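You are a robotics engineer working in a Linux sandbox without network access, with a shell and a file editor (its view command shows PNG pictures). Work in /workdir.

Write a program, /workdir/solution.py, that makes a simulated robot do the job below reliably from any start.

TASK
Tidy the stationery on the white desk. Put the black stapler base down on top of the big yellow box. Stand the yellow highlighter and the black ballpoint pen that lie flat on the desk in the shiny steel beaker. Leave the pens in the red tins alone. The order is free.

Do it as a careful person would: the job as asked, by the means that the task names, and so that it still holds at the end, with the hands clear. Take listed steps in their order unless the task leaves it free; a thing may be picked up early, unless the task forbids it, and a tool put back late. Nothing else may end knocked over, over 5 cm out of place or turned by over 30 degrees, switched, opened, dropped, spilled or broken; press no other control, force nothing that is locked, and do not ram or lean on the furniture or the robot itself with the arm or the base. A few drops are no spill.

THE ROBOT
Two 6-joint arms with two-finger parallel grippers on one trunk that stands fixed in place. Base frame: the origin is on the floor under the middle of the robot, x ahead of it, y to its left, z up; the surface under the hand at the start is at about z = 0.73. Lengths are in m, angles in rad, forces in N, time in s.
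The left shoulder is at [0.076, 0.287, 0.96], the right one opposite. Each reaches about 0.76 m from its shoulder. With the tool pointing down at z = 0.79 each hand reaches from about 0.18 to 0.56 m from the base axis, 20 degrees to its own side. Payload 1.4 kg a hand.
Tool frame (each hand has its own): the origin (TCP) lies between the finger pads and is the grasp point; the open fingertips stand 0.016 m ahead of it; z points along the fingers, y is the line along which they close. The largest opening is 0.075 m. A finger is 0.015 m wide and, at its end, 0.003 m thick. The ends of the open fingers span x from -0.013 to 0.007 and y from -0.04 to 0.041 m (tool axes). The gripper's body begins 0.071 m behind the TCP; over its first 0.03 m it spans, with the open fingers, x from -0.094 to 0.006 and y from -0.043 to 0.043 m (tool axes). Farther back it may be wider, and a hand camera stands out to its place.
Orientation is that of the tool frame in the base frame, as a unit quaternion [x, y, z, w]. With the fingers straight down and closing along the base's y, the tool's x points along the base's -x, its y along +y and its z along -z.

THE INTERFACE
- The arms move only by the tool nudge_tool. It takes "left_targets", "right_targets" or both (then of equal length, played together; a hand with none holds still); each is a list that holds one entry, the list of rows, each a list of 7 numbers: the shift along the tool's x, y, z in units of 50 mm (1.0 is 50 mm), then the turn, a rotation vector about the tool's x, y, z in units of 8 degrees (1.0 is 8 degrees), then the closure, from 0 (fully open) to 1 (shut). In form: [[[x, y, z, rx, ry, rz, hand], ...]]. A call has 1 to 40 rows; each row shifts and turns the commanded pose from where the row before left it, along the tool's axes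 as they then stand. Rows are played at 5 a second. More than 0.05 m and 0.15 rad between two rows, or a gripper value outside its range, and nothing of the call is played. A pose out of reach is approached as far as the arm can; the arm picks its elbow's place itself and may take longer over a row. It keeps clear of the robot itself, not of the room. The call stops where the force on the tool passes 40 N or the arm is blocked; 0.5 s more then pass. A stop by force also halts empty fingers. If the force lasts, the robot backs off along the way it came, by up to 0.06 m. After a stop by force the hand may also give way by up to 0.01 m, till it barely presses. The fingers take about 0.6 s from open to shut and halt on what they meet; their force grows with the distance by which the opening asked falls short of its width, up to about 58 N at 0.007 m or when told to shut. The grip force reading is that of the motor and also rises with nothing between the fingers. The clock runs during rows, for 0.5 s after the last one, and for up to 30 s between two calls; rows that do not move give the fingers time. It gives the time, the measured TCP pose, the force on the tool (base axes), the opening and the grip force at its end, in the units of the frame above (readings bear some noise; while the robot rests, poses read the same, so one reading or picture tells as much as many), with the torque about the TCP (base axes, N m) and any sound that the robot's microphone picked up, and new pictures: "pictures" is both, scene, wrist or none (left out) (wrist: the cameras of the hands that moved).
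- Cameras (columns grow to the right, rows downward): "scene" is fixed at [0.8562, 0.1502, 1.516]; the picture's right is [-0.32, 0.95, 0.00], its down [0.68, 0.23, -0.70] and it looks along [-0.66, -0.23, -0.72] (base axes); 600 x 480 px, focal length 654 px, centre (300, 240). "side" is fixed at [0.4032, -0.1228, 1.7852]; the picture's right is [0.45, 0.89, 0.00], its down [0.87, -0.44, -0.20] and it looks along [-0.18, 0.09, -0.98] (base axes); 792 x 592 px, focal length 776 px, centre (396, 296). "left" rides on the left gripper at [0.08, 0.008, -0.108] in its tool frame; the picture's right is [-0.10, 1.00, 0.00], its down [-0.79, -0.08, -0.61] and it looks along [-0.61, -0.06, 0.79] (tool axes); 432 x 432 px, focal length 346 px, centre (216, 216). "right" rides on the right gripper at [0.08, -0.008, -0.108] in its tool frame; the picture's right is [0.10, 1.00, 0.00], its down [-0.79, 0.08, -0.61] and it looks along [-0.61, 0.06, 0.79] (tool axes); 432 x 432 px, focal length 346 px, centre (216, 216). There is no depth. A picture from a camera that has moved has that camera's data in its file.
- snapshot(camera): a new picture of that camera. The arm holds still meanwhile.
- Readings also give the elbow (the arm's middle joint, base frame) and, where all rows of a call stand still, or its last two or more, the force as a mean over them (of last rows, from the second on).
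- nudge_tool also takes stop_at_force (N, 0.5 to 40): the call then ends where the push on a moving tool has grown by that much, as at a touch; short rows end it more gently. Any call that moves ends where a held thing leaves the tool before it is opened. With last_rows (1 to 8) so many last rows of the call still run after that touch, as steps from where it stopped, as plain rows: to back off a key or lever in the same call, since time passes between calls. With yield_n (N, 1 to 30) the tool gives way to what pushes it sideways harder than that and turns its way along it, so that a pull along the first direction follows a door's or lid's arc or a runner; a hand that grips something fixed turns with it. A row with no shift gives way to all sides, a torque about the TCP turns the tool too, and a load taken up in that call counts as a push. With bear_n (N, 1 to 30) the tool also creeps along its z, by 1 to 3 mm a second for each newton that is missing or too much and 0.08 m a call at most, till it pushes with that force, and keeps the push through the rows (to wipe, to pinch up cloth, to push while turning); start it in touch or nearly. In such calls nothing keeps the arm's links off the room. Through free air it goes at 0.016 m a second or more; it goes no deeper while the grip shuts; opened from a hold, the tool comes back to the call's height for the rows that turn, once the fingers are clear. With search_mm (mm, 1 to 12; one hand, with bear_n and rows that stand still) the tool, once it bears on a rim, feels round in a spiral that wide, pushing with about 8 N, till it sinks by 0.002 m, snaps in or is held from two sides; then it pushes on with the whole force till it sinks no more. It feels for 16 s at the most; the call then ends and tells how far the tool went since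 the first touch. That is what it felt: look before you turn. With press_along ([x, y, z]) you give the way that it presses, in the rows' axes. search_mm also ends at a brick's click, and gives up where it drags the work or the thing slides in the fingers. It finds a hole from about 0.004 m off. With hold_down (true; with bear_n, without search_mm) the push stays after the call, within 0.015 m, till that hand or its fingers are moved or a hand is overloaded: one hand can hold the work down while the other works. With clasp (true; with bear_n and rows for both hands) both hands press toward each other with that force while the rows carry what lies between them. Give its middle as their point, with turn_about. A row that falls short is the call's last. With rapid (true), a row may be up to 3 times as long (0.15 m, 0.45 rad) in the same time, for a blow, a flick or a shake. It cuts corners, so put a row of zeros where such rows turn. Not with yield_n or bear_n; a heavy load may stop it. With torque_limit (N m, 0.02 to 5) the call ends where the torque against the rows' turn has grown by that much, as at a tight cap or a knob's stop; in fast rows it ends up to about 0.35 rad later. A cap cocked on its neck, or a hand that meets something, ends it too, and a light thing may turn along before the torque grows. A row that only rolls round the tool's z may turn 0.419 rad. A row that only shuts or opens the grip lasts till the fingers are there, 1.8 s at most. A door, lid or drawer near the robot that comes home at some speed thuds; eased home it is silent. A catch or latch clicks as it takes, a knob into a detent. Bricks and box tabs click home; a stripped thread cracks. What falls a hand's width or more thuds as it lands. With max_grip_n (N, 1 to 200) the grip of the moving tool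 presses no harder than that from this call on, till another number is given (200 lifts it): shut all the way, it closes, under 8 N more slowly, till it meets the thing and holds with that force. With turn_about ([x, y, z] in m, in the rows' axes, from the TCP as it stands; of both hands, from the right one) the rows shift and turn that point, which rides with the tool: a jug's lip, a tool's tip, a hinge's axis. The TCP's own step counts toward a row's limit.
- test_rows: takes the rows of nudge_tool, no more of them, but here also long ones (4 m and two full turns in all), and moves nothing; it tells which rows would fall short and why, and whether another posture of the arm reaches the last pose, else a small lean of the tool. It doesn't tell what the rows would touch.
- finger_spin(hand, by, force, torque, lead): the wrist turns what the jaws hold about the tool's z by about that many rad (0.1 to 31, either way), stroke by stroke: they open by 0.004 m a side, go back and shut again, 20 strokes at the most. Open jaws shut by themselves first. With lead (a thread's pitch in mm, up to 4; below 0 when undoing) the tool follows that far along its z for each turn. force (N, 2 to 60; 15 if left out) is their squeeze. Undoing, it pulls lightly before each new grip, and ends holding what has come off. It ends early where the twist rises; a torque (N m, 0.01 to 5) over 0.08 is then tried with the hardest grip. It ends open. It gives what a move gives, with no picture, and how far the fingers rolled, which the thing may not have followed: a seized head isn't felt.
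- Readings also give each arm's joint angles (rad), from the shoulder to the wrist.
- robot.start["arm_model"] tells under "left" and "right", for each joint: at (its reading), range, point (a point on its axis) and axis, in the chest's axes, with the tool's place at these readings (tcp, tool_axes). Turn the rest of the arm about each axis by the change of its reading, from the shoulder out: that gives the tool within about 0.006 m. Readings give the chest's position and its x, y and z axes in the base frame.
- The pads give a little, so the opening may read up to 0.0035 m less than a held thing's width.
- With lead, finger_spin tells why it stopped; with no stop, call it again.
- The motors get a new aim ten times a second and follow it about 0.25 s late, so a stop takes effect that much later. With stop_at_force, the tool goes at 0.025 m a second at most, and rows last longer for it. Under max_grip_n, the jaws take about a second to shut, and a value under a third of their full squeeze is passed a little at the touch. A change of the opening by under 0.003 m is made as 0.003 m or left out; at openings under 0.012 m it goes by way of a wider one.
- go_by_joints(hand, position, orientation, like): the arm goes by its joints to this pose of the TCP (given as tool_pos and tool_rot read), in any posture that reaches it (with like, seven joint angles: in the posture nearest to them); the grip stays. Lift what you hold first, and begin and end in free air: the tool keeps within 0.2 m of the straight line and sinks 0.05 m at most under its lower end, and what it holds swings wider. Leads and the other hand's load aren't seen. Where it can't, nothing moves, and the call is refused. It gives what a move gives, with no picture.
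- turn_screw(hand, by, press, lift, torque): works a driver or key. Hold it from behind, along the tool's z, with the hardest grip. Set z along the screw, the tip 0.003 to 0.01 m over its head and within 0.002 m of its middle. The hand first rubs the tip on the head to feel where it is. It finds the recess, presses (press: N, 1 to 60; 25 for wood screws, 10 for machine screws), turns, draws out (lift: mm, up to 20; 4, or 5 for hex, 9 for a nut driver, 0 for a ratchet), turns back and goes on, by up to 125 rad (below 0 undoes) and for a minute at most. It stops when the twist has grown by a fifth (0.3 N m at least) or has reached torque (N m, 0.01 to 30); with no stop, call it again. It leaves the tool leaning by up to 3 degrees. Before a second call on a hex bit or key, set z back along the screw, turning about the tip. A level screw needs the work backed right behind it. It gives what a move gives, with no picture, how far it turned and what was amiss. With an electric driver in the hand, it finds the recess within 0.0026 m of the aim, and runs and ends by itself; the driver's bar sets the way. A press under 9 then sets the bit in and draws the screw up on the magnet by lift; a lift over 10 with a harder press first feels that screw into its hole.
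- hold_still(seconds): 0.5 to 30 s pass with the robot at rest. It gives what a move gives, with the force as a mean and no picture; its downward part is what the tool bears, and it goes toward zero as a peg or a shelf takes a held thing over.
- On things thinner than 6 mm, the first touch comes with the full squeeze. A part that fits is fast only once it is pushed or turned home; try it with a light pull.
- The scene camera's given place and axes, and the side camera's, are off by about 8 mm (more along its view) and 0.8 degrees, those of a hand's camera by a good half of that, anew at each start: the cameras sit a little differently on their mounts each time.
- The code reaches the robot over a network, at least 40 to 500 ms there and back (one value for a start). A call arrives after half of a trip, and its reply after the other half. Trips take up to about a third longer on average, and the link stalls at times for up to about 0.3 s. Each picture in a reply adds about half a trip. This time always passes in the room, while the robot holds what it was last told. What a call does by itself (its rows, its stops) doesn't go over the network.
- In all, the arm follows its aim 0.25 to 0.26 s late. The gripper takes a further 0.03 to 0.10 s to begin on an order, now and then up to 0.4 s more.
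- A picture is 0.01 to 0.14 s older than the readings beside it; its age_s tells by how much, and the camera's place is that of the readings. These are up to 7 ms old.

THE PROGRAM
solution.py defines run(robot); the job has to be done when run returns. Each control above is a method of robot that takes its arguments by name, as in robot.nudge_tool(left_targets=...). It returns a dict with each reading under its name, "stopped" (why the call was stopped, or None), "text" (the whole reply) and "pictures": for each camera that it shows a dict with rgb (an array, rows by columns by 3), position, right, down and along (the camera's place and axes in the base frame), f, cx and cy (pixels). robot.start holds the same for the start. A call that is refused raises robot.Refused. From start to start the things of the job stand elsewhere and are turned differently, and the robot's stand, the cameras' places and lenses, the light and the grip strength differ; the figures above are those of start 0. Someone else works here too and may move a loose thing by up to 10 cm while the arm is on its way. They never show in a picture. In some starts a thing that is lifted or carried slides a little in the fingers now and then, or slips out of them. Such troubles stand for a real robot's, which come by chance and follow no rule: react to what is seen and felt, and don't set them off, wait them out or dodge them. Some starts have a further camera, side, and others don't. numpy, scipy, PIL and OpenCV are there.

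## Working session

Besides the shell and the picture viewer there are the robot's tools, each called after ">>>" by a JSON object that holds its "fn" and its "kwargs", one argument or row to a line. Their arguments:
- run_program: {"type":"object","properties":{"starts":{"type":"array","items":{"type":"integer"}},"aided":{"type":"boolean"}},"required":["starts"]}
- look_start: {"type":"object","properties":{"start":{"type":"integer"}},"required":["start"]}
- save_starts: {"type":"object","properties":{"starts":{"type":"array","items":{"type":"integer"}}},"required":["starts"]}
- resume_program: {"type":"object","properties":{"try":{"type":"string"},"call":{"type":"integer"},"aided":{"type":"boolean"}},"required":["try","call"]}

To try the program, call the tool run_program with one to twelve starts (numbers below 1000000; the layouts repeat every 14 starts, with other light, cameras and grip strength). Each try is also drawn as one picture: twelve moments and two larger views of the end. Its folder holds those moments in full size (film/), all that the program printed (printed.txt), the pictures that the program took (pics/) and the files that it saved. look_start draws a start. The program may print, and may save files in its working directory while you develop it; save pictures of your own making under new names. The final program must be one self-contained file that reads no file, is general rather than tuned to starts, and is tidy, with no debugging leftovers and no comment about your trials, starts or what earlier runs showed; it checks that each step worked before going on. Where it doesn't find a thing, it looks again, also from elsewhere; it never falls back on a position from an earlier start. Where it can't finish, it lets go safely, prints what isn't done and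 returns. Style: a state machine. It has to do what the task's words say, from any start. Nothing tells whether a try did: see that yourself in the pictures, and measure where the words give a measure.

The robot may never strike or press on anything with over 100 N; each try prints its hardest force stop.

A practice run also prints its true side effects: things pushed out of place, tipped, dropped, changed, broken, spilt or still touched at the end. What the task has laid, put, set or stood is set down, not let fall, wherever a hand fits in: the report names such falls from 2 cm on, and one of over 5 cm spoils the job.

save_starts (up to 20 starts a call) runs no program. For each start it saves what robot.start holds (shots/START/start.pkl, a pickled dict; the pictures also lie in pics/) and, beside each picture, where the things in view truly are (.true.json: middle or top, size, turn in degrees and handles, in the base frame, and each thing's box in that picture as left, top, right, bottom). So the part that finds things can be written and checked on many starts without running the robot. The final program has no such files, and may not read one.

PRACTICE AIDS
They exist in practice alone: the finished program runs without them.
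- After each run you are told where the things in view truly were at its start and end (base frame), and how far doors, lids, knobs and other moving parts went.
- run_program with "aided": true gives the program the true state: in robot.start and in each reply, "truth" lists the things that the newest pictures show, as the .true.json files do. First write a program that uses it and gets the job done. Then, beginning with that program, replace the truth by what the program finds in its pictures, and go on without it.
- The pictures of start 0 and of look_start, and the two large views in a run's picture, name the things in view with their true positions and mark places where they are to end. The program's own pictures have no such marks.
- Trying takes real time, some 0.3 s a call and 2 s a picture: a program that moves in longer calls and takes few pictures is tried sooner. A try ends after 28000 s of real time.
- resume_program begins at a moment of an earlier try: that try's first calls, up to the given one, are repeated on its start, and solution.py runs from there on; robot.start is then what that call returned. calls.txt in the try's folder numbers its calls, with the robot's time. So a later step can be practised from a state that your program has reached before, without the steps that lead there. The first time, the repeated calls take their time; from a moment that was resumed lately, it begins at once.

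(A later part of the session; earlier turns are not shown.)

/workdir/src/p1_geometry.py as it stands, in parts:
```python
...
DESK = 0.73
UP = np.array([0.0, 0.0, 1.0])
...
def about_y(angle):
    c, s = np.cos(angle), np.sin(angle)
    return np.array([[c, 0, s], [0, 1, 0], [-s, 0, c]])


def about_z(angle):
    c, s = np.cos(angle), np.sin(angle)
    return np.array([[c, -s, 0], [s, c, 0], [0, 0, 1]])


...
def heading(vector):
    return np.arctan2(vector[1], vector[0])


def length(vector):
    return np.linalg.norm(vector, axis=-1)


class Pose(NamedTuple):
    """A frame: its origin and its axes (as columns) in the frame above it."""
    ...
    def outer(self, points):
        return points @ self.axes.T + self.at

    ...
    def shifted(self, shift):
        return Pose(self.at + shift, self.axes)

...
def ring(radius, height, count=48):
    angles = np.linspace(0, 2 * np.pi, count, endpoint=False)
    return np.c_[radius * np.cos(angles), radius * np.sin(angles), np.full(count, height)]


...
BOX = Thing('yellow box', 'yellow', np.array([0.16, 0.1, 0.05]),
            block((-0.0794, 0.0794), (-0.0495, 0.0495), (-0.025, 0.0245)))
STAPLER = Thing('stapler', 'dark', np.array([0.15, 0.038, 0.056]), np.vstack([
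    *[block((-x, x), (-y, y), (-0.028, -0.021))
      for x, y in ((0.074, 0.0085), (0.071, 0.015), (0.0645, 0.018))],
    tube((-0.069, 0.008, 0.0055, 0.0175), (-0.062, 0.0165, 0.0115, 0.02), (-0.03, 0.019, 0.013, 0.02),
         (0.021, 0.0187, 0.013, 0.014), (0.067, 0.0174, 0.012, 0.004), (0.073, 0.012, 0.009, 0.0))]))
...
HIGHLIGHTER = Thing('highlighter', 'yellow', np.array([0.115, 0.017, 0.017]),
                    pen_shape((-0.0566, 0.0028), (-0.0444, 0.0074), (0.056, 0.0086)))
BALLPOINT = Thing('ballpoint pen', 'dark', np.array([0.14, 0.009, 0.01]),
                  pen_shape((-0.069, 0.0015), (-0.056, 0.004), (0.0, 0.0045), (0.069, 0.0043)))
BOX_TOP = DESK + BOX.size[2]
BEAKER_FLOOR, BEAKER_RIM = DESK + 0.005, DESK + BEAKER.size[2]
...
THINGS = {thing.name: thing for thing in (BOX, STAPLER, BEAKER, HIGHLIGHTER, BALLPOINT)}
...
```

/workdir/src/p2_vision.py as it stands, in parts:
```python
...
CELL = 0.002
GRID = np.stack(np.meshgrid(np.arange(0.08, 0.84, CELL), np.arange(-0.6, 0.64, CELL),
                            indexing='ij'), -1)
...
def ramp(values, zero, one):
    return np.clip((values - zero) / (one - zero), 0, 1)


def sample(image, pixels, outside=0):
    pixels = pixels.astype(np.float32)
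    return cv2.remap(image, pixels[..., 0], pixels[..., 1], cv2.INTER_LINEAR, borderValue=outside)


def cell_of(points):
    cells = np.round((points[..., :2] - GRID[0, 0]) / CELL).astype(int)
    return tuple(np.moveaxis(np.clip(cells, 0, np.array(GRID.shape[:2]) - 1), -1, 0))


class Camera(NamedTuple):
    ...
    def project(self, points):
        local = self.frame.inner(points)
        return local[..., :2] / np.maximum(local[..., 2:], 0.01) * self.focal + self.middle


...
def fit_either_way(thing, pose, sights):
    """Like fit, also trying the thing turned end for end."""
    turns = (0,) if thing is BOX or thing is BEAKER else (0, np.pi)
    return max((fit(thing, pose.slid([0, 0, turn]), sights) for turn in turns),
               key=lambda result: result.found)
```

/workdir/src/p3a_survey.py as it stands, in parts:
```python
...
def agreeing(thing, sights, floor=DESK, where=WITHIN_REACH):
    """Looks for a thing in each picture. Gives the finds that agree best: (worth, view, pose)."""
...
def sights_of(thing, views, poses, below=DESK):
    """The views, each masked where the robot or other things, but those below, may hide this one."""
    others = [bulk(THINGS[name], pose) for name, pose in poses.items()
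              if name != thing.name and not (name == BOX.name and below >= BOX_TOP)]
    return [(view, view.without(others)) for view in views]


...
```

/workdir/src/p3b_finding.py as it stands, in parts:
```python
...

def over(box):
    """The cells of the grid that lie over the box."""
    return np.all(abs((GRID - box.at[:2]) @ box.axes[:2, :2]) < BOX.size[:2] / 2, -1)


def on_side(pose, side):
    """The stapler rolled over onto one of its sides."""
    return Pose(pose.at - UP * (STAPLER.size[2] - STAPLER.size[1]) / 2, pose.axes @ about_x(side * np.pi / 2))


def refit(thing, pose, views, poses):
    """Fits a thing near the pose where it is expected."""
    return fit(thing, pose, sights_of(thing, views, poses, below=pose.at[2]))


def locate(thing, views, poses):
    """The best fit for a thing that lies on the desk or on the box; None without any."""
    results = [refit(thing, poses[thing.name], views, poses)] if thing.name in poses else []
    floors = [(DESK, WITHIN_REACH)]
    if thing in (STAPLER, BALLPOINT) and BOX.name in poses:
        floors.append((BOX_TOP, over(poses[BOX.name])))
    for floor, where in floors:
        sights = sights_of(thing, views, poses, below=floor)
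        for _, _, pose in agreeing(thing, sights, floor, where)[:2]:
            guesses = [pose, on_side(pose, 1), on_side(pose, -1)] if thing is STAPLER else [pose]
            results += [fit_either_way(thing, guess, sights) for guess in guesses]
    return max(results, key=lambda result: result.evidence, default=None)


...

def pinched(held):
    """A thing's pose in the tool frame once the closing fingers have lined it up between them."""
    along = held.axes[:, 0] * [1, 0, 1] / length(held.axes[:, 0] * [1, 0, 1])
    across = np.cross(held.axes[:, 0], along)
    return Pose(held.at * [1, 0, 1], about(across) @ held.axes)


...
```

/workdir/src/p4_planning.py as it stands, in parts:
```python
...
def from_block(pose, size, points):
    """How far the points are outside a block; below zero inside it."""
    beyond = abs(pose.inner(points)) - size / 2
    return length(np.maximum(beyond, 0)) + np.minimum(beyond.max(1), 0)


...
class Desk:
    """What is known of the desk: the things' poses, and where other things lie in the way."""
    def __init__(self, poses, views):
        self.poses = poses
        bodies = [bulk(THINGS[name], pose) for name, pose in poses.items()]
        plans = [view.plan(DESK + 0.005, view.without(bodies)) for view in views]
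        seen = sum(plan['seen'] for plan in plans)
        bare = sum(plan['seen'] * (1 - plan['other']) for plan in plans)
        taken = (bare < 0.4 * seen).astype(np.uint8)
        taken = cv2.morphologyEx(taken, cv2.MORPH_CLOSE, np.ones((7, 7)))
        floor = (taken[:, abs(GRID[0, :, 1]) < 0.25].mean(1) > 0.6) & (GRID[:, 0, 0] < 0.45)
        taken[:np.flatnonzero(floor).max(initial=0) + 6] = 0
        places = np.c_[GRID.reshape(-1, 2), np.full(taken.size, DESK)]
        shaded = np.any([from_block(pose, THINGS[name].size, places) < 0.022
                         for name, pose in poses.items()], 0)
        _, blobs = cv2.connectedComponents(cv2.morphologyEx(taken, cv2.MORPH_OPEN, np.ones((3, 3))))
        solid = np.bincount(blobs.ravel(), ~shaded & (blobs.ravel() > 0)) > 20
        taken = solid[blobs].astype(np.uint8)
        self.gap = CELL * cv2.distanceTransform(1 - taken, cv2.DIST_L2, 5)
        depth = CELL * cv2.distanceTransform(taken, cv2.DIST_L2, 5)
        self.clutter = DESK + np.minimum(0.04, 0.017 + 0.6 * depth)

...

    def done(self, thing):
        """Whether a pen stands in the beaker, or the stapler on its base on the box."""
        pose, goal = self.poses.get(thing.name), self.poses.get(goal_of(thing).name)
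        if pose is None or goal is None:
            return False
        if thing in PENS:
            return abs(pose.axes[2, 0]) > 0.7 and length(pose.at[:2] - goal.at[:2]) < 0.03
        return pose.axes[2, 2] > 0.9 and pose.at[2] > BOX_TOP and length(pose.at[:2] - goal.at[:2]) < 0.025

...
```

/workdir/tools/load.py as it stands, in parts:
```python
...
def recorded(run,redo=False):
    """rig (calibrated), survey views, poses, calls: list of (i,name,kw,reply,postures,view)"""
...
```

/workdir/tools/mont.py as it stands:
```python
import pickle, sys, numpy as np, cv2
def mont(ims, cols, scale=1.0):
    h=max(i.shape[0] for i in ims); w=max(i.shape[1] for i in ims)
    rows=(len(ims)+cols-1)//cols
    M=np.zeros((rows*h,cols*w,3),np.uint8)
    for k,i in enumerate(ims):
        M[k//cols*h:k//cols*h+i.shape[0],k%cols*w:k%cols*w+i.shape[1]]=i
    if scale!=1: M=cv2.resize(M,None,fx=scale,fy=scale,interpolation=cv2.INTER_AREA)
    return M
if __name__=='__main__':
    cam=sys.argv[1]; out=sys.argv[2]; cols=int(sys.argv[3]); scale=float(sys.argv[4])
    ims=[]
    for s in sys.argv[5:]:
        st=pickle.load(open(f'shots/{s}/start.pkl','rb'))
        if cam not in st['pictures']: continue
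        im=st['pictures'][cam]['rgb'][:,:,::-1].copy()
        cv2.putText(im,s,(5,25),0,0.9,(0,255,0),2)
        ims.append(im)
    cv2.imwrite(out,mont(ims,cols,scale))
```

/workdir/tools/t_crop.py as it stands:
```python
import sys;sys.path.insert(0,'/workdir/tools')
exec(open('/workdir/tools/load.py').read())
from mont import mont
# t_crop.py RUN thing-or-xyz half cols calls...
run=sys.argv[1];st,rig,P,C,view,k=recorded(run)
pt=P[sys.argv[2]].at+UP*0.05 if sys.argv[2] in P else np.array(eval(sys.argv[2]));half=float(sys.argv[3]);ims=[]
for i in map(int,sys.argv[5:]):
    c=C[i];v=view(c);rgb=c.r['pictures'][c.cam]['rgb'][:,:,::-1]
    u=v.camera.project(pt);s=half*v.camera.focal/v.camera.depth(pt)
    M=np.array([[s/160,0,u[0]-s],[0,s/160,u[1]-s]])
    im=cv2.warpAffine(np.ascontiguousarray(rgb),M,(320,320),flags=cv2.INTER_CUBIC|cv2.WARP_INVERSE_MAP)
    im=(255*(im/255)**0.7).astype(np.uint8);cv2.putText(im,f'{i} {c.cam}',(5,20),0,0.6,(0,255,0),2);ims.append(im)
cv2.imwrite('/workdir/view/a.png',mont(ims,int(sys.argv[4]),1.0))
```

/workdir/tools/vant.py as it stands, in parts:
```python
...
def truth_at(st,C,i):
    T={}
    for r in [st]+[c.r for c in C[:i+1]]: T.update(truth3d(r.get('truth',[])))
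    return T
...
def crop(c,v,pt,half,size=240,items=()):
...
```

View /workdir/view/a.png

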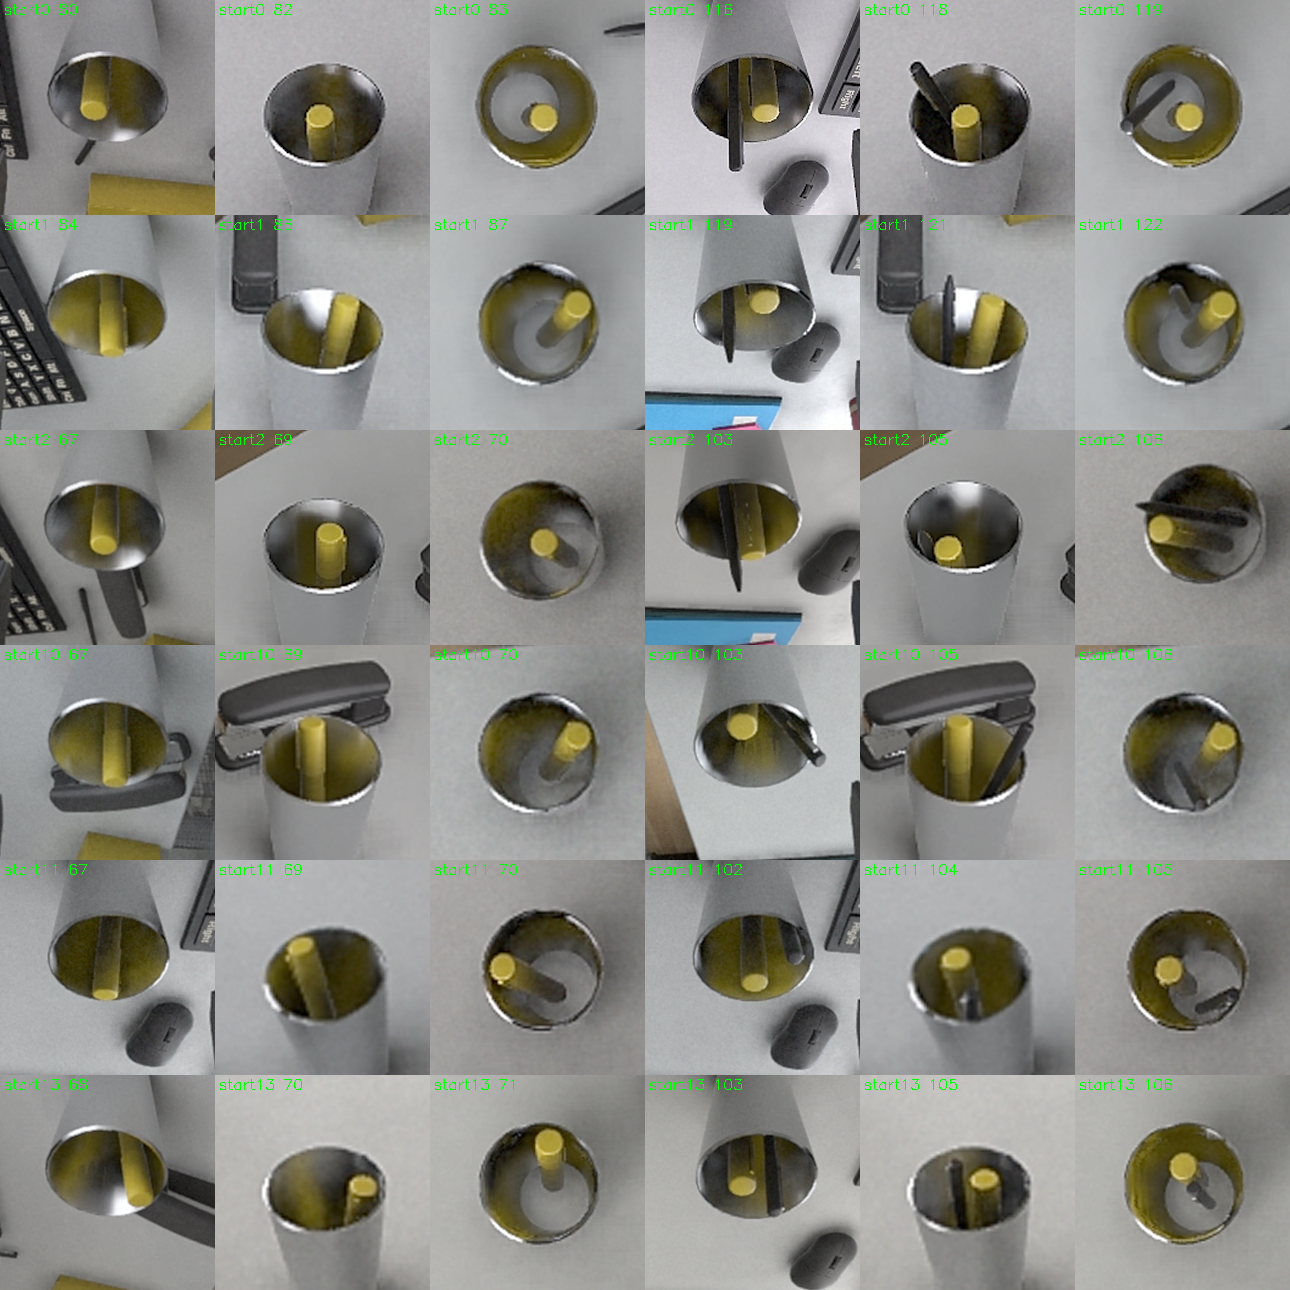

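```bash
cd /workdir
cat > tools/t_stand2.py <<'E'
import sys;sys.path.insert(0,'/workdir/tools')
src=open('/workdir/tools/vant.py').read().split("if __name__")[0];exec(src)
def dataset(runs):
    D=[]
    for run in runs:
        st,rig,P,C,view,k=recorded(run)
        groups=[];vant=[]
        for c in C[k+1:]:
            if c.cam in rig.arms:
                nxt=C[c.i+1]
                if nxt.name=='nudge_tool' and c.post[c.cam][1]>0.07: vant.append(c)
            elif c.cam=='scene' and C[c.i-1].cam is None:
                g=vant+[d for d in C[c.i:c.i+2] if d.cam];vant=[]
                if len(g)<=5: groups.append(g)
        for g in groups:
            T=truth_at(st,C,g[-1].i);V=[view(c) for c in g]
            b=T['beaker'][0];b0=truth_at(st,C,k)['beaker'][0]
            bk=P['beaker'].shifted((b-b0)*[1,1,0])
            ins={n:(length(T[n][0][:2]-b[:2])<0.035) for n in ('highlighter','ballpoint pen')}
            D.append((run,g,V,bk,ins,{n:T[n][0]-b+bk.at for n in ins}))
    return D
E
cat > /tmp/e1.py <<'E'
exec(open('/workdir/tools/t_stand2.py').read())
def stances(pen,beaker):
    mouths = np.vstack([ring(r, BEAKER_RIM, max(1,int(r*2200))) for r in np.arange(0, 0.034, 0.003)])
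    feet = np.vstack([ring(0, BEAKER_FLOOR, 1), ring(0.011, BEAKER_FLOOR, 6), ring(0.021, BEAKER_FLOOR, 12)])
    mouths, feet = (np.array(points) + beaker.at * [1, 1, 0] for points in zip(*product(mouths, feet)))
    return feet,(mouths - feet) / length(mouths - feet)[:, None]
def fs(pen,beaker,views):
    feet,ways=stances(pen,beaker)
    marks = pen.size[0] - np.linspace(0.006, 0.06, 10)
    points = feet[:, None] + ways[:, None] * marks[:, None]
    tops = feet+ways*pen.size[0]
    scores=[]
    for view in views:
        eye = view.camera.frame.at;tone=view.tones[pen.tone]
        across = np.cross(ways, tops - eye)
        across = (across / length(across)[:, None] * (pen.size[1] / 2 + 0.003))[:, None]
        middle, *sides = (view.camera.project(points + side * across) for side in (0, 1, -1))
        ridge = sample(tone, middle) - np.max([sample(tone, pixels) for pixels in sides], 0)
        ridge /= np.mean([sample(view.grey, pixels) for pixels in sides], 0) + 30
        crossing = points + (eye - points) * (BEAKER_RIM - points[..., 2:]) / (eye[2] - points[..., 2:])
        off=length(crossing[..., :2] - beaker.at[:2])
        in_sight = ((points[..., 2] > BEAKER_RIM) | (off < 0.035))*sample(view.clear, middle)
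        if pen is HIGHLIGHTER:
            disc=sample(tone,view.camera.project(tops[:,None]+ring(0.006,0,8))).mean(1)
            s=np.mean(in_sight*ramp(ridge,0,0.3),1)*0.2+0.8*disc/max(disc.max(),50)*in_sight[:,0]
        else:
            e=in_sight*ramp(ridge,0.03,0.25)*(abs(off-0.036)>0.003)
            s=np.sqrt(e[:,:4].mean(1)*e[:,4:].mean(1)) if MODE else e.mean(1)
        scores.append(s)
    best=np.sum(scores,0).argmax();way=ways[best]
    return np.array(scores)[:,best],Pose(feet[best] + way * pen.size[0] / 2, about_z(heading(way)) @ about_y(-np.arcsin(way[2])))
D=dataset(['009_start%d'%s for s in (0,1,2,10,11,13)]);ims=[]
for run,g,V,bk,ins,tc in D:
    if run=='009_start11' and 110<g[0].i<290: continue
    MODE=0;h,hp=fs(HIGHLIGHTER,bk,V);b,bp=fs(BALLPOINT,bk,V);MODE=1;b2,_=fs(BALLPOINT,bk,V)
    print(run[4:],g[0].i,''.join(c.cam[0:2]+' ' for c in g).ljust(10),'H',int(ins['highlighter']),h.round(2),((hp.at-tc['highlighter'])*1000).round()[:2] if ins['highlighter'] else '','B',int(ins['ballpoint pen']),b.round(2),b2.round(2),((bp.at-tc['ballpoint pen'])*1000).round()[:2] if ins['ballpoint pen'] else '')
E
python /tmp/e1.py
```

```text
start0 34 sc si      H 0 [-0.01 -0.04]  B 0 [0.33 0.34] [0.31 0.34] 
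start0 80 ri sc si   H 1 [0.9  0.84 0.99] [6. 0.] B 0 [0.11 0.11 1.  ] [0.   0.13 1.  ] 
start0 116 le sc si   H 1 [0.88 0.9  0.94] [ 5. -6.] B 1 [0.44 0.16 0.98] [0.51 0.   1.  ] [ 2. -6.]
start0 149 le sc si   H 1 [0.68 0.99 0.91] [-13.  -6.] B 1 [0.43 0.03 0.96] [0.37 0.   0.95] [ 1. -1.]
start1 34 sc si      H 0 [ 0.   -0.05]  B 0 [0.   0.68] [0.   0.68] 
start1 84 ri sc si   H 1 [0.9  0.9  0.95] [ 3. -4.] B 0 [0.46 0.5  0.49] [0.25 0.   0.99] 
start1 119 le sc si   H 1 [0.82 0.92 0.93] [-5. -1.] B 1 [0.1  0.57 0.85] [0.69 0.41 0.2 ] [32. 18.]
start1 156 sc si      H 1 [0.91 0.97] [ 4. -8.] B 1 [0.58 0.86] [0.31 0.91] [32. 18.]
start1 187 le sc si   H 1 [0.   0.91 0.97] [ 4. -8.] B 1 [0.   0.56 0.86] [0.   0.31 0.93] [32. 18.]
start2 34 sc si      H 0 [0.01 0.04]  B 0 [0.   0.86] [0.   0.88] 
start2 67 ri sc si   H 1 [0.84 0.89 0.94] [9. 2.] B 0 [0.1 0.  1. ] [0.   0.08 1.  ] 
start2 103 le sc si   H 1 [0.82 0.83 0.96] [ 0. -1.] B 1 [0.56 0.   0.78] [0.43 0.   0.78] [28. 10.]
start2 136 le sc si   H 1 [0.53 0.81 0.91] [-1. 10.] B 1 [0.6  0.02 0.53] [0.5  0.29 0.23] [2. 3.]
start10 34 sc si      H 0 [ 0.   -0.01]  B 0 [0.06 0.55] [0.   0.55] 
start10 67 ri sc si   H 1 [0.94 0.94 0.98] [ 4. -3.] B 0 [0.34 0.43 0.33] [0.32 0.38 0.26] 
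start10 103 le sc si   H 1 [0.8  0.94 0.99] [-2. -6.] B 1 [0.27 0.66 0.92] [0.26 0.65 0.93] [1. 2.]
start10 148 le sc si   H 1 [0.8  0.89 1.  ] [ 1. -2.] B 1 [0.16 0.61 0.99] [0.17 0.65 0.93] [6. 4.]
start11 34 sc si      H 0 [0.71 0.01]  B 0 [0.   0.65] [0.   0.65] 
start11 67 le sc si   H 1 [0.84 0.94 0.99] [ 3. -2.] B 0 [0.49 0.05 0.88] [0.48 0.   0.88] 
start11 102 le sc si   H 1 [0.82 0.84 1.  ] [-6. -4.] B 1 [0.17 0.42 0.85] [0.34 0.   1.  ] [ 3. -9.]
start11 308 le sc si   H 1 [0.64 0.79 0.93] [-9.  1.] B 1 [0.48 0.24 1.  ] [0.48 0.23 1.  ] [ 0. -4.]
start13 34 sc si      H 0 [0.44 0.01]  B 0 [0.59 0.  ] [0.56 0.  ] 
start13 68 ri sc si   H 1 [0.89 0.9  0.96] [ 7. -6.] B 0 [0.13 0.86 0.44] [0.   0.84 0.45] 
start13 103 le sc si   H 1 [0.72 0.86 0.99] [ 5. -1.] B 1 [1.  0.9 1. ] [1.   0.91 1.  ] [-0.  3.]
start13 136 le sc si   H 1 [0.71 0.91 0.92] [  5. -11.] B 1 [0.6 0.9 1. ] [0.58 0.91 1.  ] [-0.  3.]
```

```bash
cd /workdir && cat > /tmp/e2.py <<'E'
exec(open('/tmp/e1.py').read().split("def fs(")[0])
def fb(beaker,views,ky,side,lo,hi,depth,n=12):
    pen=BALLPOINT
    feet,ways=stances(pen,beaker)
    marks = pen.size[0] - np.linspace(0.005, depth, n)
    points = feet[:, None] + ways[:, None] * marks[:, None]
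    tops = feet+ways*pen.size[0]
    scores=[]
    for view in views:
        eye = view.camera.frame.at;tone=view.tones['dark']-ky*view.tones['yellow']
        across = np.cross(ways, tops - eye)
        across = (across / length(across)[:, None])[:, None]
        px=[view.camera.project(points + s * across) for s in (0.002,-0.002, side, -side)]
        t=[sample(tone,p) for p in px]
        ridge = np.minimum(t[0]-t[2],t[1]-t[3])/(np.mean([sample(view.grey, p) for p in px], 0) + 20)
        crossing = points + (eye - points) * (BEAKER_RIM - points[..., 2:]) / (eye[2] - points[..., 2:])
        off=length(crossing[..., :2] - beaker.at[:2])
        in_sight = ((points[..., 2] > BEAKER_RIM) | (off < 0.035))*sample(view.clear, px[0])
        long=length(px[0][:,0]-px[0][:,-1])/length(px[0][:,0]-px[1][:,0])*0.004
        e=in_sight*ramp(ridge,lo,hi)
        scores.append(e.mean(1)*ramp(long,0.01,0.025))
    best=np.sum(scores,0).argmax();way=ways[best]
    return np.array(scores)[:,best],feet[best] + way * pen.size[0] / 2
D=[d for d in dataset(['009_start%d'%s for s in (0,1,2,10,11,13)]) if d[1][0].cam in('left','right') and length(d[2][0].camera.frame.at[:2]-d[3].at[:2])<0.3 and d[1][0].i<125]
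print([(d[0][4:],d[1][0].i,int(d[4]['ballpoint pen'])) for d in D])
for nv in (1,2):
 for ky in (0,1):
  for side in (0.006,0.0075):
   for depth in (0.03,0.045):
    for lo,hi in ((0.02,0.15),):
     R=[(d[4]['ballpoint pen'],fb(d[3],d[2][:nv],ky,side,lo,hi,depth),d[5]['ballpoint pen']) for d in D]
     print(nv,ky,side,depth,'pos',np.array([r[1][0].mean() for r in R if r[0]]).round(2),'neg',np.array([r[1][0].mean() for r in R if not r[0]]).round(2),'err',np.array([length((r[1][1]-r[2])[:2])*1000 for r in R if r[0]]).round())
E
python /tmp/e2.py
```

```text
[('start0', 80, 0), ('start0', 116, 1), ('start1', 84, 0), ('start1', 119, 1), ('start2', 67, 0), ('start2', 103, 1), ('start10', 67, 0), ('start10', 103, 1), ('start11', 67, 0), ('start11', 102, 1), ('start13', 68, 0), ('start13', 103, 1)]
1 0 0.006 0.03 pos [0.92 0.83 0.99 0.65 0.33 0.76] neg [0.57 0.6  0.65 0.55 0.64 0.51] err [ 5. 12. 14. 13. 26.  1.]
1 0 0.006 0.045 pos [0.98 1.   1.   0.83 0.86 1.  ] neg [0.59 0.87 0.58 0.77 0.93 0.98] err [16.  1. 11.  7. 26.  9.]
1 0 0.0075 0.03 pos [0.94 0.79 0.99 0.72 0.43 0.78] neg [0.65 0.63 0.63 0.62 0.63 0.56] err [ 5.  5.  3. 11. 18.  1.]
1 0 0.0075 0.045 pos [0.9  1.   0.95 0.88 0.95 1.  ] neg [0.74 0.9  0.62 0.89 0.98 0.99] err [15.  6.  2.  9. 21.  9.]
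1 1 0.006 0.03 pos [0.9  0.8  1.   0.64 0.57 0.78] neg [0.57 0.66 0.66 0.67 0.71 0.57] err [ 5. 12. 11. 13. 35.  1.]
1 1 0.006 0.045 pos [1.   0.98 1.   0.87 0.97 1.  ] neg [0.78 1.   0.77 1.   1.   0.99] err [ 4.  1. 13.  7. 45.  9.]
1 1 0.0075 0.03 pos [0.93 0.77 1.   0.72 0.56 0.78] neg [0.65 0.68 0.63 0.66 0.71 0.55] err [ 5.  5. 16. 11. 36.  5.]
1 1 0.0075 0.045 pos [0.95 0.95 1.   0.92 1.   1.  ] neg [1.   1.   1.   1.   1.   0.93] err [ 6.  6.  2. 12. 22.  9.]
2 0 0.006 0.03 pos [0.75 0.58 0.52 0.49 0.19 0.57] neg [0.29 0.49 0.33 0.42 0.36 0.38] err [ 5. 14. 10. 14.  4.  6.]
2 0 0.006 0.045 pos [0.8  0.9  0.58 0.72 0.43 1.  ] neg [0.36 0.64 0.36 0.61 0.57 0.7 ] err [ 2.  6. 18. 11. 26.  3.]
2 0 0.0075 0.03 pos [0.63 0.61 0.52 0.56 0.24 0.61] neg [0.33 0.52 0.34 0.49 0.43 0.38] err [12.  6. 18. 13. 35.  7.]
2 0 0.0075 0.045 pos [0.72 0.94 0.59 0.81 0.51 1.  ] neg [0.45 0.65 0.49 0.73 0.66 0.73] err [ 6.  6.  2.  5. 10.  3.]
2 1 0.006 0.03 pos [0.73 0.6  0.55 0.5  0.32 0.57] neg [0.32 0.5  0.34 0.58 0.52 0.38] err [ 5. 15. 15.  3. 36.  6.]
2 1 0.006 0.045 pos [0.88 0.95 0.61 0.79 0.66 1.  ] neg [0.53 0.75 0.48 0.91 0.77 0.73] err [ 4.  6. 18.  3.  8.  3.]
2 1 0.0075 0.03 pos [0.61 0.64 0.57 0.55 0.33 0.61] neg [0.38 0.54 0.35 0.6  0.62 0.37] err [ 6. 15. 15.  5. 32.  7.]
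2 1 0.0075 0.045 pos [0.76 0.96 0.7  0.84 0.63 1.  ] neg [0.65 0.79 0.6  0.97 0.96 0.76] err [10.  5.  2.  5.  8.  3.]
```

```bash
cd /workdir && cat > /tmp/e3.py <<'E'
exec(open('/tmp/e1.py').read().split("def fs(")[0])
def fb(beaker,view):
    pen=BALLPOINT
    feet,ways=stances(pen,beaker)
    tops = feet+ways*pen.size[0]
    points = tops[:, None] - ways[:, None] * np.linspace(0.003, 0.03, 10)[:, None]
    eye = view.camera.frame.at
    across = np.cross(ways, tops - eye);seen=length(across)/length(tops-eye)
    across = (across / length(across)[:, None])[:, None]
    g=[sample(view.grey,view.camera.project(points + s * across)) for s in (0,0.008,-0.008)]
    ridge=ramp(g[0]/(np.minimum(g[1],g[2])+1),0.75,0.5)
    crossing = points + (eye - points) * (BEAKER_RIM - points[..., 2:]) / (eye[2] - points[..., 2:])
    out=(length(crossing[..., :2] - beaker.at[:2])>0.04)&(points[...,2]>BEAKER_RIM)
    beyond=sample(view.grey,view.camera.project(tops+ways*0.006/seen[:,None]))
    end=ramp(g[0][:,2]/(beyond+1),0.8,0.6)
    s=np.sum(ridge*out*sample(view.clear,view.camera.project(points)),1)*0.003*seen*end
    return s.max()*1000
D=dataset(['009_start%d'%s for s in (0,1,2,10,11,13)])
for run,g,V,bk,ins,tc in D:
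    if run=='009_start11' and 110<g[0].i<290: continue
    print(run[4:],g[0].i,int(ins['ballpoint pen']),[(v.name,round(float(fb(bk,v)),1)) for v in V])
E
python /tmp/e3.py; cat tools/inhand.py | head -20; python tools/inhand.py 009_start0 009_start1 009_start2 009_start10 009_start11 009_start13 | cut -c1-200 | head -40
```

```text
start0 34 0 [('scene', 1.9), ('side', 0.7)]
start0 80 0 [('right', 19.2), ('scene', 1.9), ('side', 0.6)]
start0 116 1 [('left', 24.9), ('scene', 15.3), ('side', 2.1)]
start0 149 1 [('left', 27.0), ('scene', 15.3), ('side', 2.1)]
start1 34 0 [('scene', 5.0), ('side', 0.3)]
start1 84 0 [('right', 10.2), ('scene', 2.7), ('side', 0.3)]
start1 119 1 [('left', 13.7), ('scene', 10.5), ('side', 0.6)]
start1 156 1 [('scene', 4.2), ('side', 0.6)]
start1 187 1 [('left', 4.0), ('scene', 11.2), ('side', 0.6)]
start2 34 0 [('scene', 0.0), ('side', 0.0)]
start2 67 0 [('right', 16.8), ('scene', 0.0), ('side', 0.0)]
start2 103 1 [('left', 25.3), ('scene', 0.0), ('side', 6.3)]
start2 136 1 [('left', 21.0), ('scene', 0.0), ('side', 6.3)]
start10 34 0 [('scene', 9.3), ('side', 1.1)]
start10 67 0 [('right', 7.1), ('scene', 9.3), ('side', 1.7)]
start10 103 1 [('left', 10.0), ('scene', 11.8), ('side', 1.7)]
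start10 148 1 [('left', 11.4), ('scene', 14.3), ('side', 1.7)]
start11 34 0 [('scene', 1.9), ('side', 0.1)]
start11 67 0 [('left', 2.9), ('scene', 0.0), ('side', 0.0)]
start11 102 1 [('left', 2.7), ('scene', 0.0), ('side', 0.0)]
start11 308 1 [('left', 18.0), ('scene', 0.0), ('side', 0.0)]
start13 34 0 [('scene', 0.0), ('side', 0.4)]
start13 68 0 [('right', 5.3), ('scene', 0.0), ('side', 0.3)]
start13 103 1 [('left', 2.7), ('scene', 0.0), ('side', 0.3)]
start13 136 1 [('left', 24.0), ('scene', 0.0), ('side', 0.3)]
from load import *
for run in sys.argv[1:]:
    st,rig,P,C,view,k=recorded(run);T0=truth3d(st['truth']);off=np.mean([(P[n].at-T0[n][0])*[1,1,0] for n in T0],0);print(run,off)
    out={}
    for c in C:
        for h in rig.arms:
            if c.name!='snapshot' and c.rd[h+'_grasp_force']>10 and c.post[h][1]>0.003:
                tool=rig.arms[h].pose(c.post[h][0])
                for n,(p,yaw,tilt,t) in truth3d(c.r.get('truth',[])).items():
                    q=tool.inner(p+off)
                    if n not in('beaker','yellow box') and length(q)<0.08 and abs(q[1])<0.012: out.setdefault(n,[]).append(f'{c.i}:({q[0]*1000:.0f},{q[2]*1000:.0f})')
    for n,v in out.items(): print('  ',n[:5],' '.join(v))
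print([t for t in C[-1].r['truth'] if t['name'] in ('highlighter','stapler')])
009_start0 [0.    0.003 0.   ]
   highl 61:(34,11) 62:(34,11) 63:(35,12) 64:(35,10) 65:(34,10) 69:(33,11) 70:(34,12) 71:(34,11) 72:(33,11)
   ballp 97:(-50,27) 98:(-50,27) 99:(-51,28) 100:(-49,28) 101:(-48,28) 105:(-48,27) 106:(-48,27) 107:(-48,27) 108:(-48,27)
   stapl 133:(-2,14) 134:(-2,14) 135:(-3,15) 136:(1,13) 140:(0,13) 141:(-0,13)
009_start1 [-0.003  0.001  0.   ]
   highl 66:(34,11) 67:(34,11) 68:(34,12) 69:(34,11) 73:(33,13) 74:(33,13) 75:(33,13) 76:(34,12)
   ballp 101:(-39,31) 102:(-39,31) 103:(-38,32) 104:(-46,35) 108:(-43,37) 109:(-43,37) 110:(-43,36) 111:(-43,36)
   stapl 148:(2,16) 149:(2,16) 150:(1,15) 171:(1,14) 172:(1,14) 173:(0,15) 174:(-1,12) 178:(-1,12) 179:(-2,11)
009_start2 [-0.003  0.001  0.   ]
   highl 49:(31,19) 50:(31,19) 51:(30,19) 52:(27,22) 56:(27,23) 57:(29,22) 58:(29,24) 59:(29,24)
   ballp 84:(38,9) 85:(38,9) 86:(38,9) 87:(43,9) 88:(42,8) 92:(41,8) 93:(41,9) 94:(39,9) 95:(41,9)
   stapl 120:(9,14) 121:(9,14) 122:(9,16) 123:(7,14) 127:(7,14) 128:(6,13)
009_start10 [-0.001  0.004  0.   ]
   highl 49:(39,3) 50:(39,3) 51:(38,5) 52:(34,7) 56:(33,7) 57:(34,6) 58:(34,6) 59:(34,7)
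   ballp 84:(51,10) 85:(51,10) 86:(52,12) 87:(53,11) 88:(53,10) 92:(53,9) 93:(52,8) 94:(52,8) 95:(52,9)
   stapl 132:(10,13) 133:(10,13) 134:(12,13) 135:(8,11) 139:(7,11) 140:(8,10)
009_start11 [-0.    -0.001  0.   ]
   highl 49:(31,20) 50:(31,19) 51:(32,21) 52:(30,20) 56:(29,21) 57:(30,20) 58:(29,18) 59:(29,19)
   ballp 84:(46,19) 85:(46,19) 86:(46,20) 87:(42,20) 91:(42,20) 92:(41,20) 93:(42,20) 94:(42,20)
   stapl 292:(-11,13) 293:(-11,13) 294:(-11,15) 295:(-14,11) 299:(-13,12) 300:(-13,11)
009_start13 [-0.  0.  0.]
   highl 49:(28,25) 50:(28,25) 51:(29,25) 52:(28,26) 53:(28,26) 57:(27,26) 58:(28,27) 59:(28,26) 60:(28,27)
   ballp 85:(-45,36) 86:(-46,35) 87:(-44,36) 88:(-46,39) 92:(-46,39) 93:(-47,39) 94:(-47,39) 95:(-46,39)
   stapl 120:(3,13) 121:(3,13) 122:(4,14) 123:(3,12) 127:(3,12) 128:(2,11)
[{'name': 'stapler', 'centre': [0.437, 0.304, 0.796], 'size': [0.15, 0.038, 0.032], 'yaw': -15.0, 'tilt': 0, 'foot_top_z': [0.78, 0.812]}, {'name': 'highlighter', 'centre': [0.441, -0.064, 0.791], 'si
```

```bash
cd /workdir && python - <<'E'
import re
s=open('src/p3b_finding.py').read()
old=s[s.index("def locate("):s.index("def pinched(")]
new='''def locate(thing, views, poses, bare):
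    """The best fit for a thing that lies on the bare part of the desk or on the box, or None."""
    results = []
    floors = [(DESK, bare)]
    if thing in (STAPLER, BALLPOINT) and BOX.name in poses:
        floors.append((BOX_TOP, over(poses[BOX.name])))
    for floor, where in floors:
        sights = sights_of(thing, views, poses, below=floor)
        for _, _, pose in agreeing(thing, sights, floor, where)[:2]:
            guesses = [pose, on_side(pose, 1), on_side(pose, -1)] if thing is STAPLER else [pose]
            fits = [fit_either_way(thing, guess, sights) for guess in guesses]
            results += [one for one in fits if where[cell_of(one.pose.outer(thing.points))].mean() > 0.6]
    if thing.name in poses:
        results.append(refit(thing, poses[thing.name], views, poses))
    return max(results, key=lambda result: result.evidence, default=None)


def lit_top(view, beaker, tops, ways):
    """For each way to stand, how well the view shows the highlighter's lit top and its shaft."""
    tone = view.tones[HIGHLIGHTER.tone]
    face = view.camera.project(tops[:, None] + ring(0.006, 0, 8))
    shine = np.mean(sample(tone, face) * sample(view.clear, face), 1)
    shaft = tops[:, None] - ways[:, None] * np.linspace(0.01, 0.05, 6)[:, None]
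    inside = off_axis(view, beaker, shaft) < 0.035
    return (0.9 * shine / max(shine.max(), 50)
            + 0.1 * np.mean(inside * ramp(sample(tone, view.camera.project(shaft)), 0, 80), 1))


def dark_end(view, beaker, tops, ways):
    """For each way to stand, how well the view shows the ballpoint's end beyond the rim."""
    shaft = tops[:, None] - ways[:, None] * np.linspace(0.003, 0.03, 10)[:, None]
    across = np.cross(ways, (tops - view.camera.frame.at) / length(tops - view.camera.frame.at)[:, None])
    broadside = length(across)[:, None] + 1e-6
    middle, *sides = (sample(view.grey, view.camera.project(shaft + (aside * across / broadside)[:, None]))
                      for aside in (0, 0.008, -0.008))
    beyond = sample(view.grey, view.camera.project(tops + ways * 0.006 / broadside))
    seen = (off_axis(view, beaker, shaft) > 0.04) * sample(view.clear, view.camera.project(shaft))
    stripe = np.mean(seen * broadside * ramp(middle / (np.minimum(*sides) + 1), 0.75, 0.5), 1)
    return 1.5 * stripe * ramp(middle[:, 2] / (beyond + 1), 0.8, 0.6)


def off_axis(view, beaker, points):
    """How far from the beaker's axis the lines of sight to these points pass the rim's level."""
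    eye = view.camera.frame.at
    crossing = points + (eye - points) * (BEAKER_RIM - points[..., 2:]) / (eye[2] - points[..., 2:])
    return length(crossing[..., :2] - beaker.at[:2])


def find_standing(pen, beaker, views):
    """The pose of a pen that the views show standing in the beaker, or None."""
    mouths, feet = (np.array(points) + beaker.at * [1, 1, 0] for points in zip(*product(MOUTH, FLOOR)))
    ways = (mouths - feet) / length(mouths - feet)[:, None]
    sign = lit_top if pen is HIGHLIGHTER else dark_end
    scores = np.array([sign(view, beaker, feet + ways * pen.size[0], ways) for view in views])
    propped = length(mouths[:, :2] - beaker.at[:2]) > 0.035 - pen.size[1] * 0.7
    best = np.argmax(scores.sum(0) + 0.08 * (propped | (ways[:, 2] > 0.999)))
    print('  standing', pen.name, scores[:, best].round(2))
    if scores[:, best].max() < 0.5:
        return None
    axes = about_z(heading(ways[best])) @ about_y(-np.arcsin(ways[best, 2]))
    return Pose(feet[best] + ways[best] * pen.size[0] / 2, axes)


'''
s=s.replace(old,new)
s=s.replace('''def over(box):''','''def disc(radius, height, step):
    return np.vstack([ring(r, height, max(1, round(2 * np.pi * r / step)))
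                      for r in np.arange(0, radius + 1e-6, step)])


MOUTH, FLOOR = disc(0.033, BEAKER_RIM, 0.003), disc(0.021, BEAKER_FLOOR, 0.007)


def over(box):''')
open('src/p3b_finding.py','w').write(s)

s=open('src/p4_planning.py').read()
old=s[s.index("        floor = (taken[:, abs"):s.index("    def done(self")]
new='''        off_desk = (taken[:, abs(GRID[0, :, 1]) < 0.25].mean(1) > 0.6) & (GRID[:, 0, 0] < 0.45)
        edge = np.flatnonzero(off_desk).max(initial=0)
        places = np.c_[GRID.reshape(-1, 2), np.full(taken.size, DESK)]
        shaded = np.any([from_block(pose, THINGS[name].size, places) < 0.022
                         for name, pose in poses.items()], 0).reshape(taken.shape)
        self.bare = (cv2.dilate(taken, np.ones((3, 3))) == 0) | shaded
        self.bare[:edge] = False
        taken[:edge + 6] = 0
        _, blobs = cv2.connectedComponents(cv2.morphologyEx(taken, cv2.MORPH_OPEN, np.ones((3, 3))))
        solid = np.bincount(blobs.ravel(), (~shaded & (blobs > 0)).ravel()) > 20
        taken = solid[blobs].astype(np.uint8)
        self.gap = CELL * cv2.distanceTransform(1 - taken, cv2.DIST_L2, 5)
        depth = CELL * cv2.distanceTransform(taken, cv2.DIST_L2, 5)
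        self.clutter = DESK + np.minimum(0.04, 0.017 + 0.6 * depth)

'''
s=s.replace(old,new)
open('src/p4_planning.py','w').write(s)
E
cat > /tmp/e4.py <<'E'
exec(open('/workdir/tools/t_stand2.py').read())
ims=[];maps=[]
for run in ['009_start%d'%s for s in (0,1,2,10,11,13)]:
    st,rig,P,C,view,k=recorded(run);SV=[view(c) for c in C[:k+1] if c.cam];desk=Desk(dict(P),SV)
    maps.append(np.dstack([desk.bare*255,desk.bare*255,(desk.gap>0)*255]).astype(np.uint8)[::-1,::-1])
    for _,g,V,bk,ins,tc in dataset([run]):
        if run=='009_start11' and 110<g[0].i<290: continue
        if not ins['highlighter']: continue
        poses={n:p for n,p in P.items() if n in('yellow box','stapler')};poses['beaker']=bk
        print(run[4:],g[0].i,int(ins['ballpoint pen']))
        hp=find_standing(HIGHLIGHTER,bk,V);print('    err',((hp.at-tc['highlighter'])*1000).round()[:2])
        if ins['ballpoint pen']:
            find_standing(BALLPOINT,bk,V)
            for W in (V,[v for v in V if v.name!='side'],[v for v in V if v.name=='scene']):
                r=locate(BALLPOINT,W,poses,desk.bare);print('    false',len(W),r and (r.pose.at.round(3),round(r.in_sight,2),round(r.quality,2)))
        else:
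            hp2=find_standing(HIGHLIGHTER,bk,[v for v in V if v.name!='side'])
            for c,v in zip(g,V): ims.append(crop(c,v,bk.at+UP*0.06,0.06,215,[(hp.outer(HIGHLIGHTER.points),(0,0,255)),(hp2.outer(HIGHLIGHTER.points),(255,0,0))]))
cv2.imwrite('/workdir/view/a.png',mont(ims,6,1.0));cv2.imwrite('/workdir/view/b.png',mont(maps,3,0.6))
E
python /tmp/e4.py | sed -e 's/np.float64//g; s/array//g'
```

```text
(no output)
```

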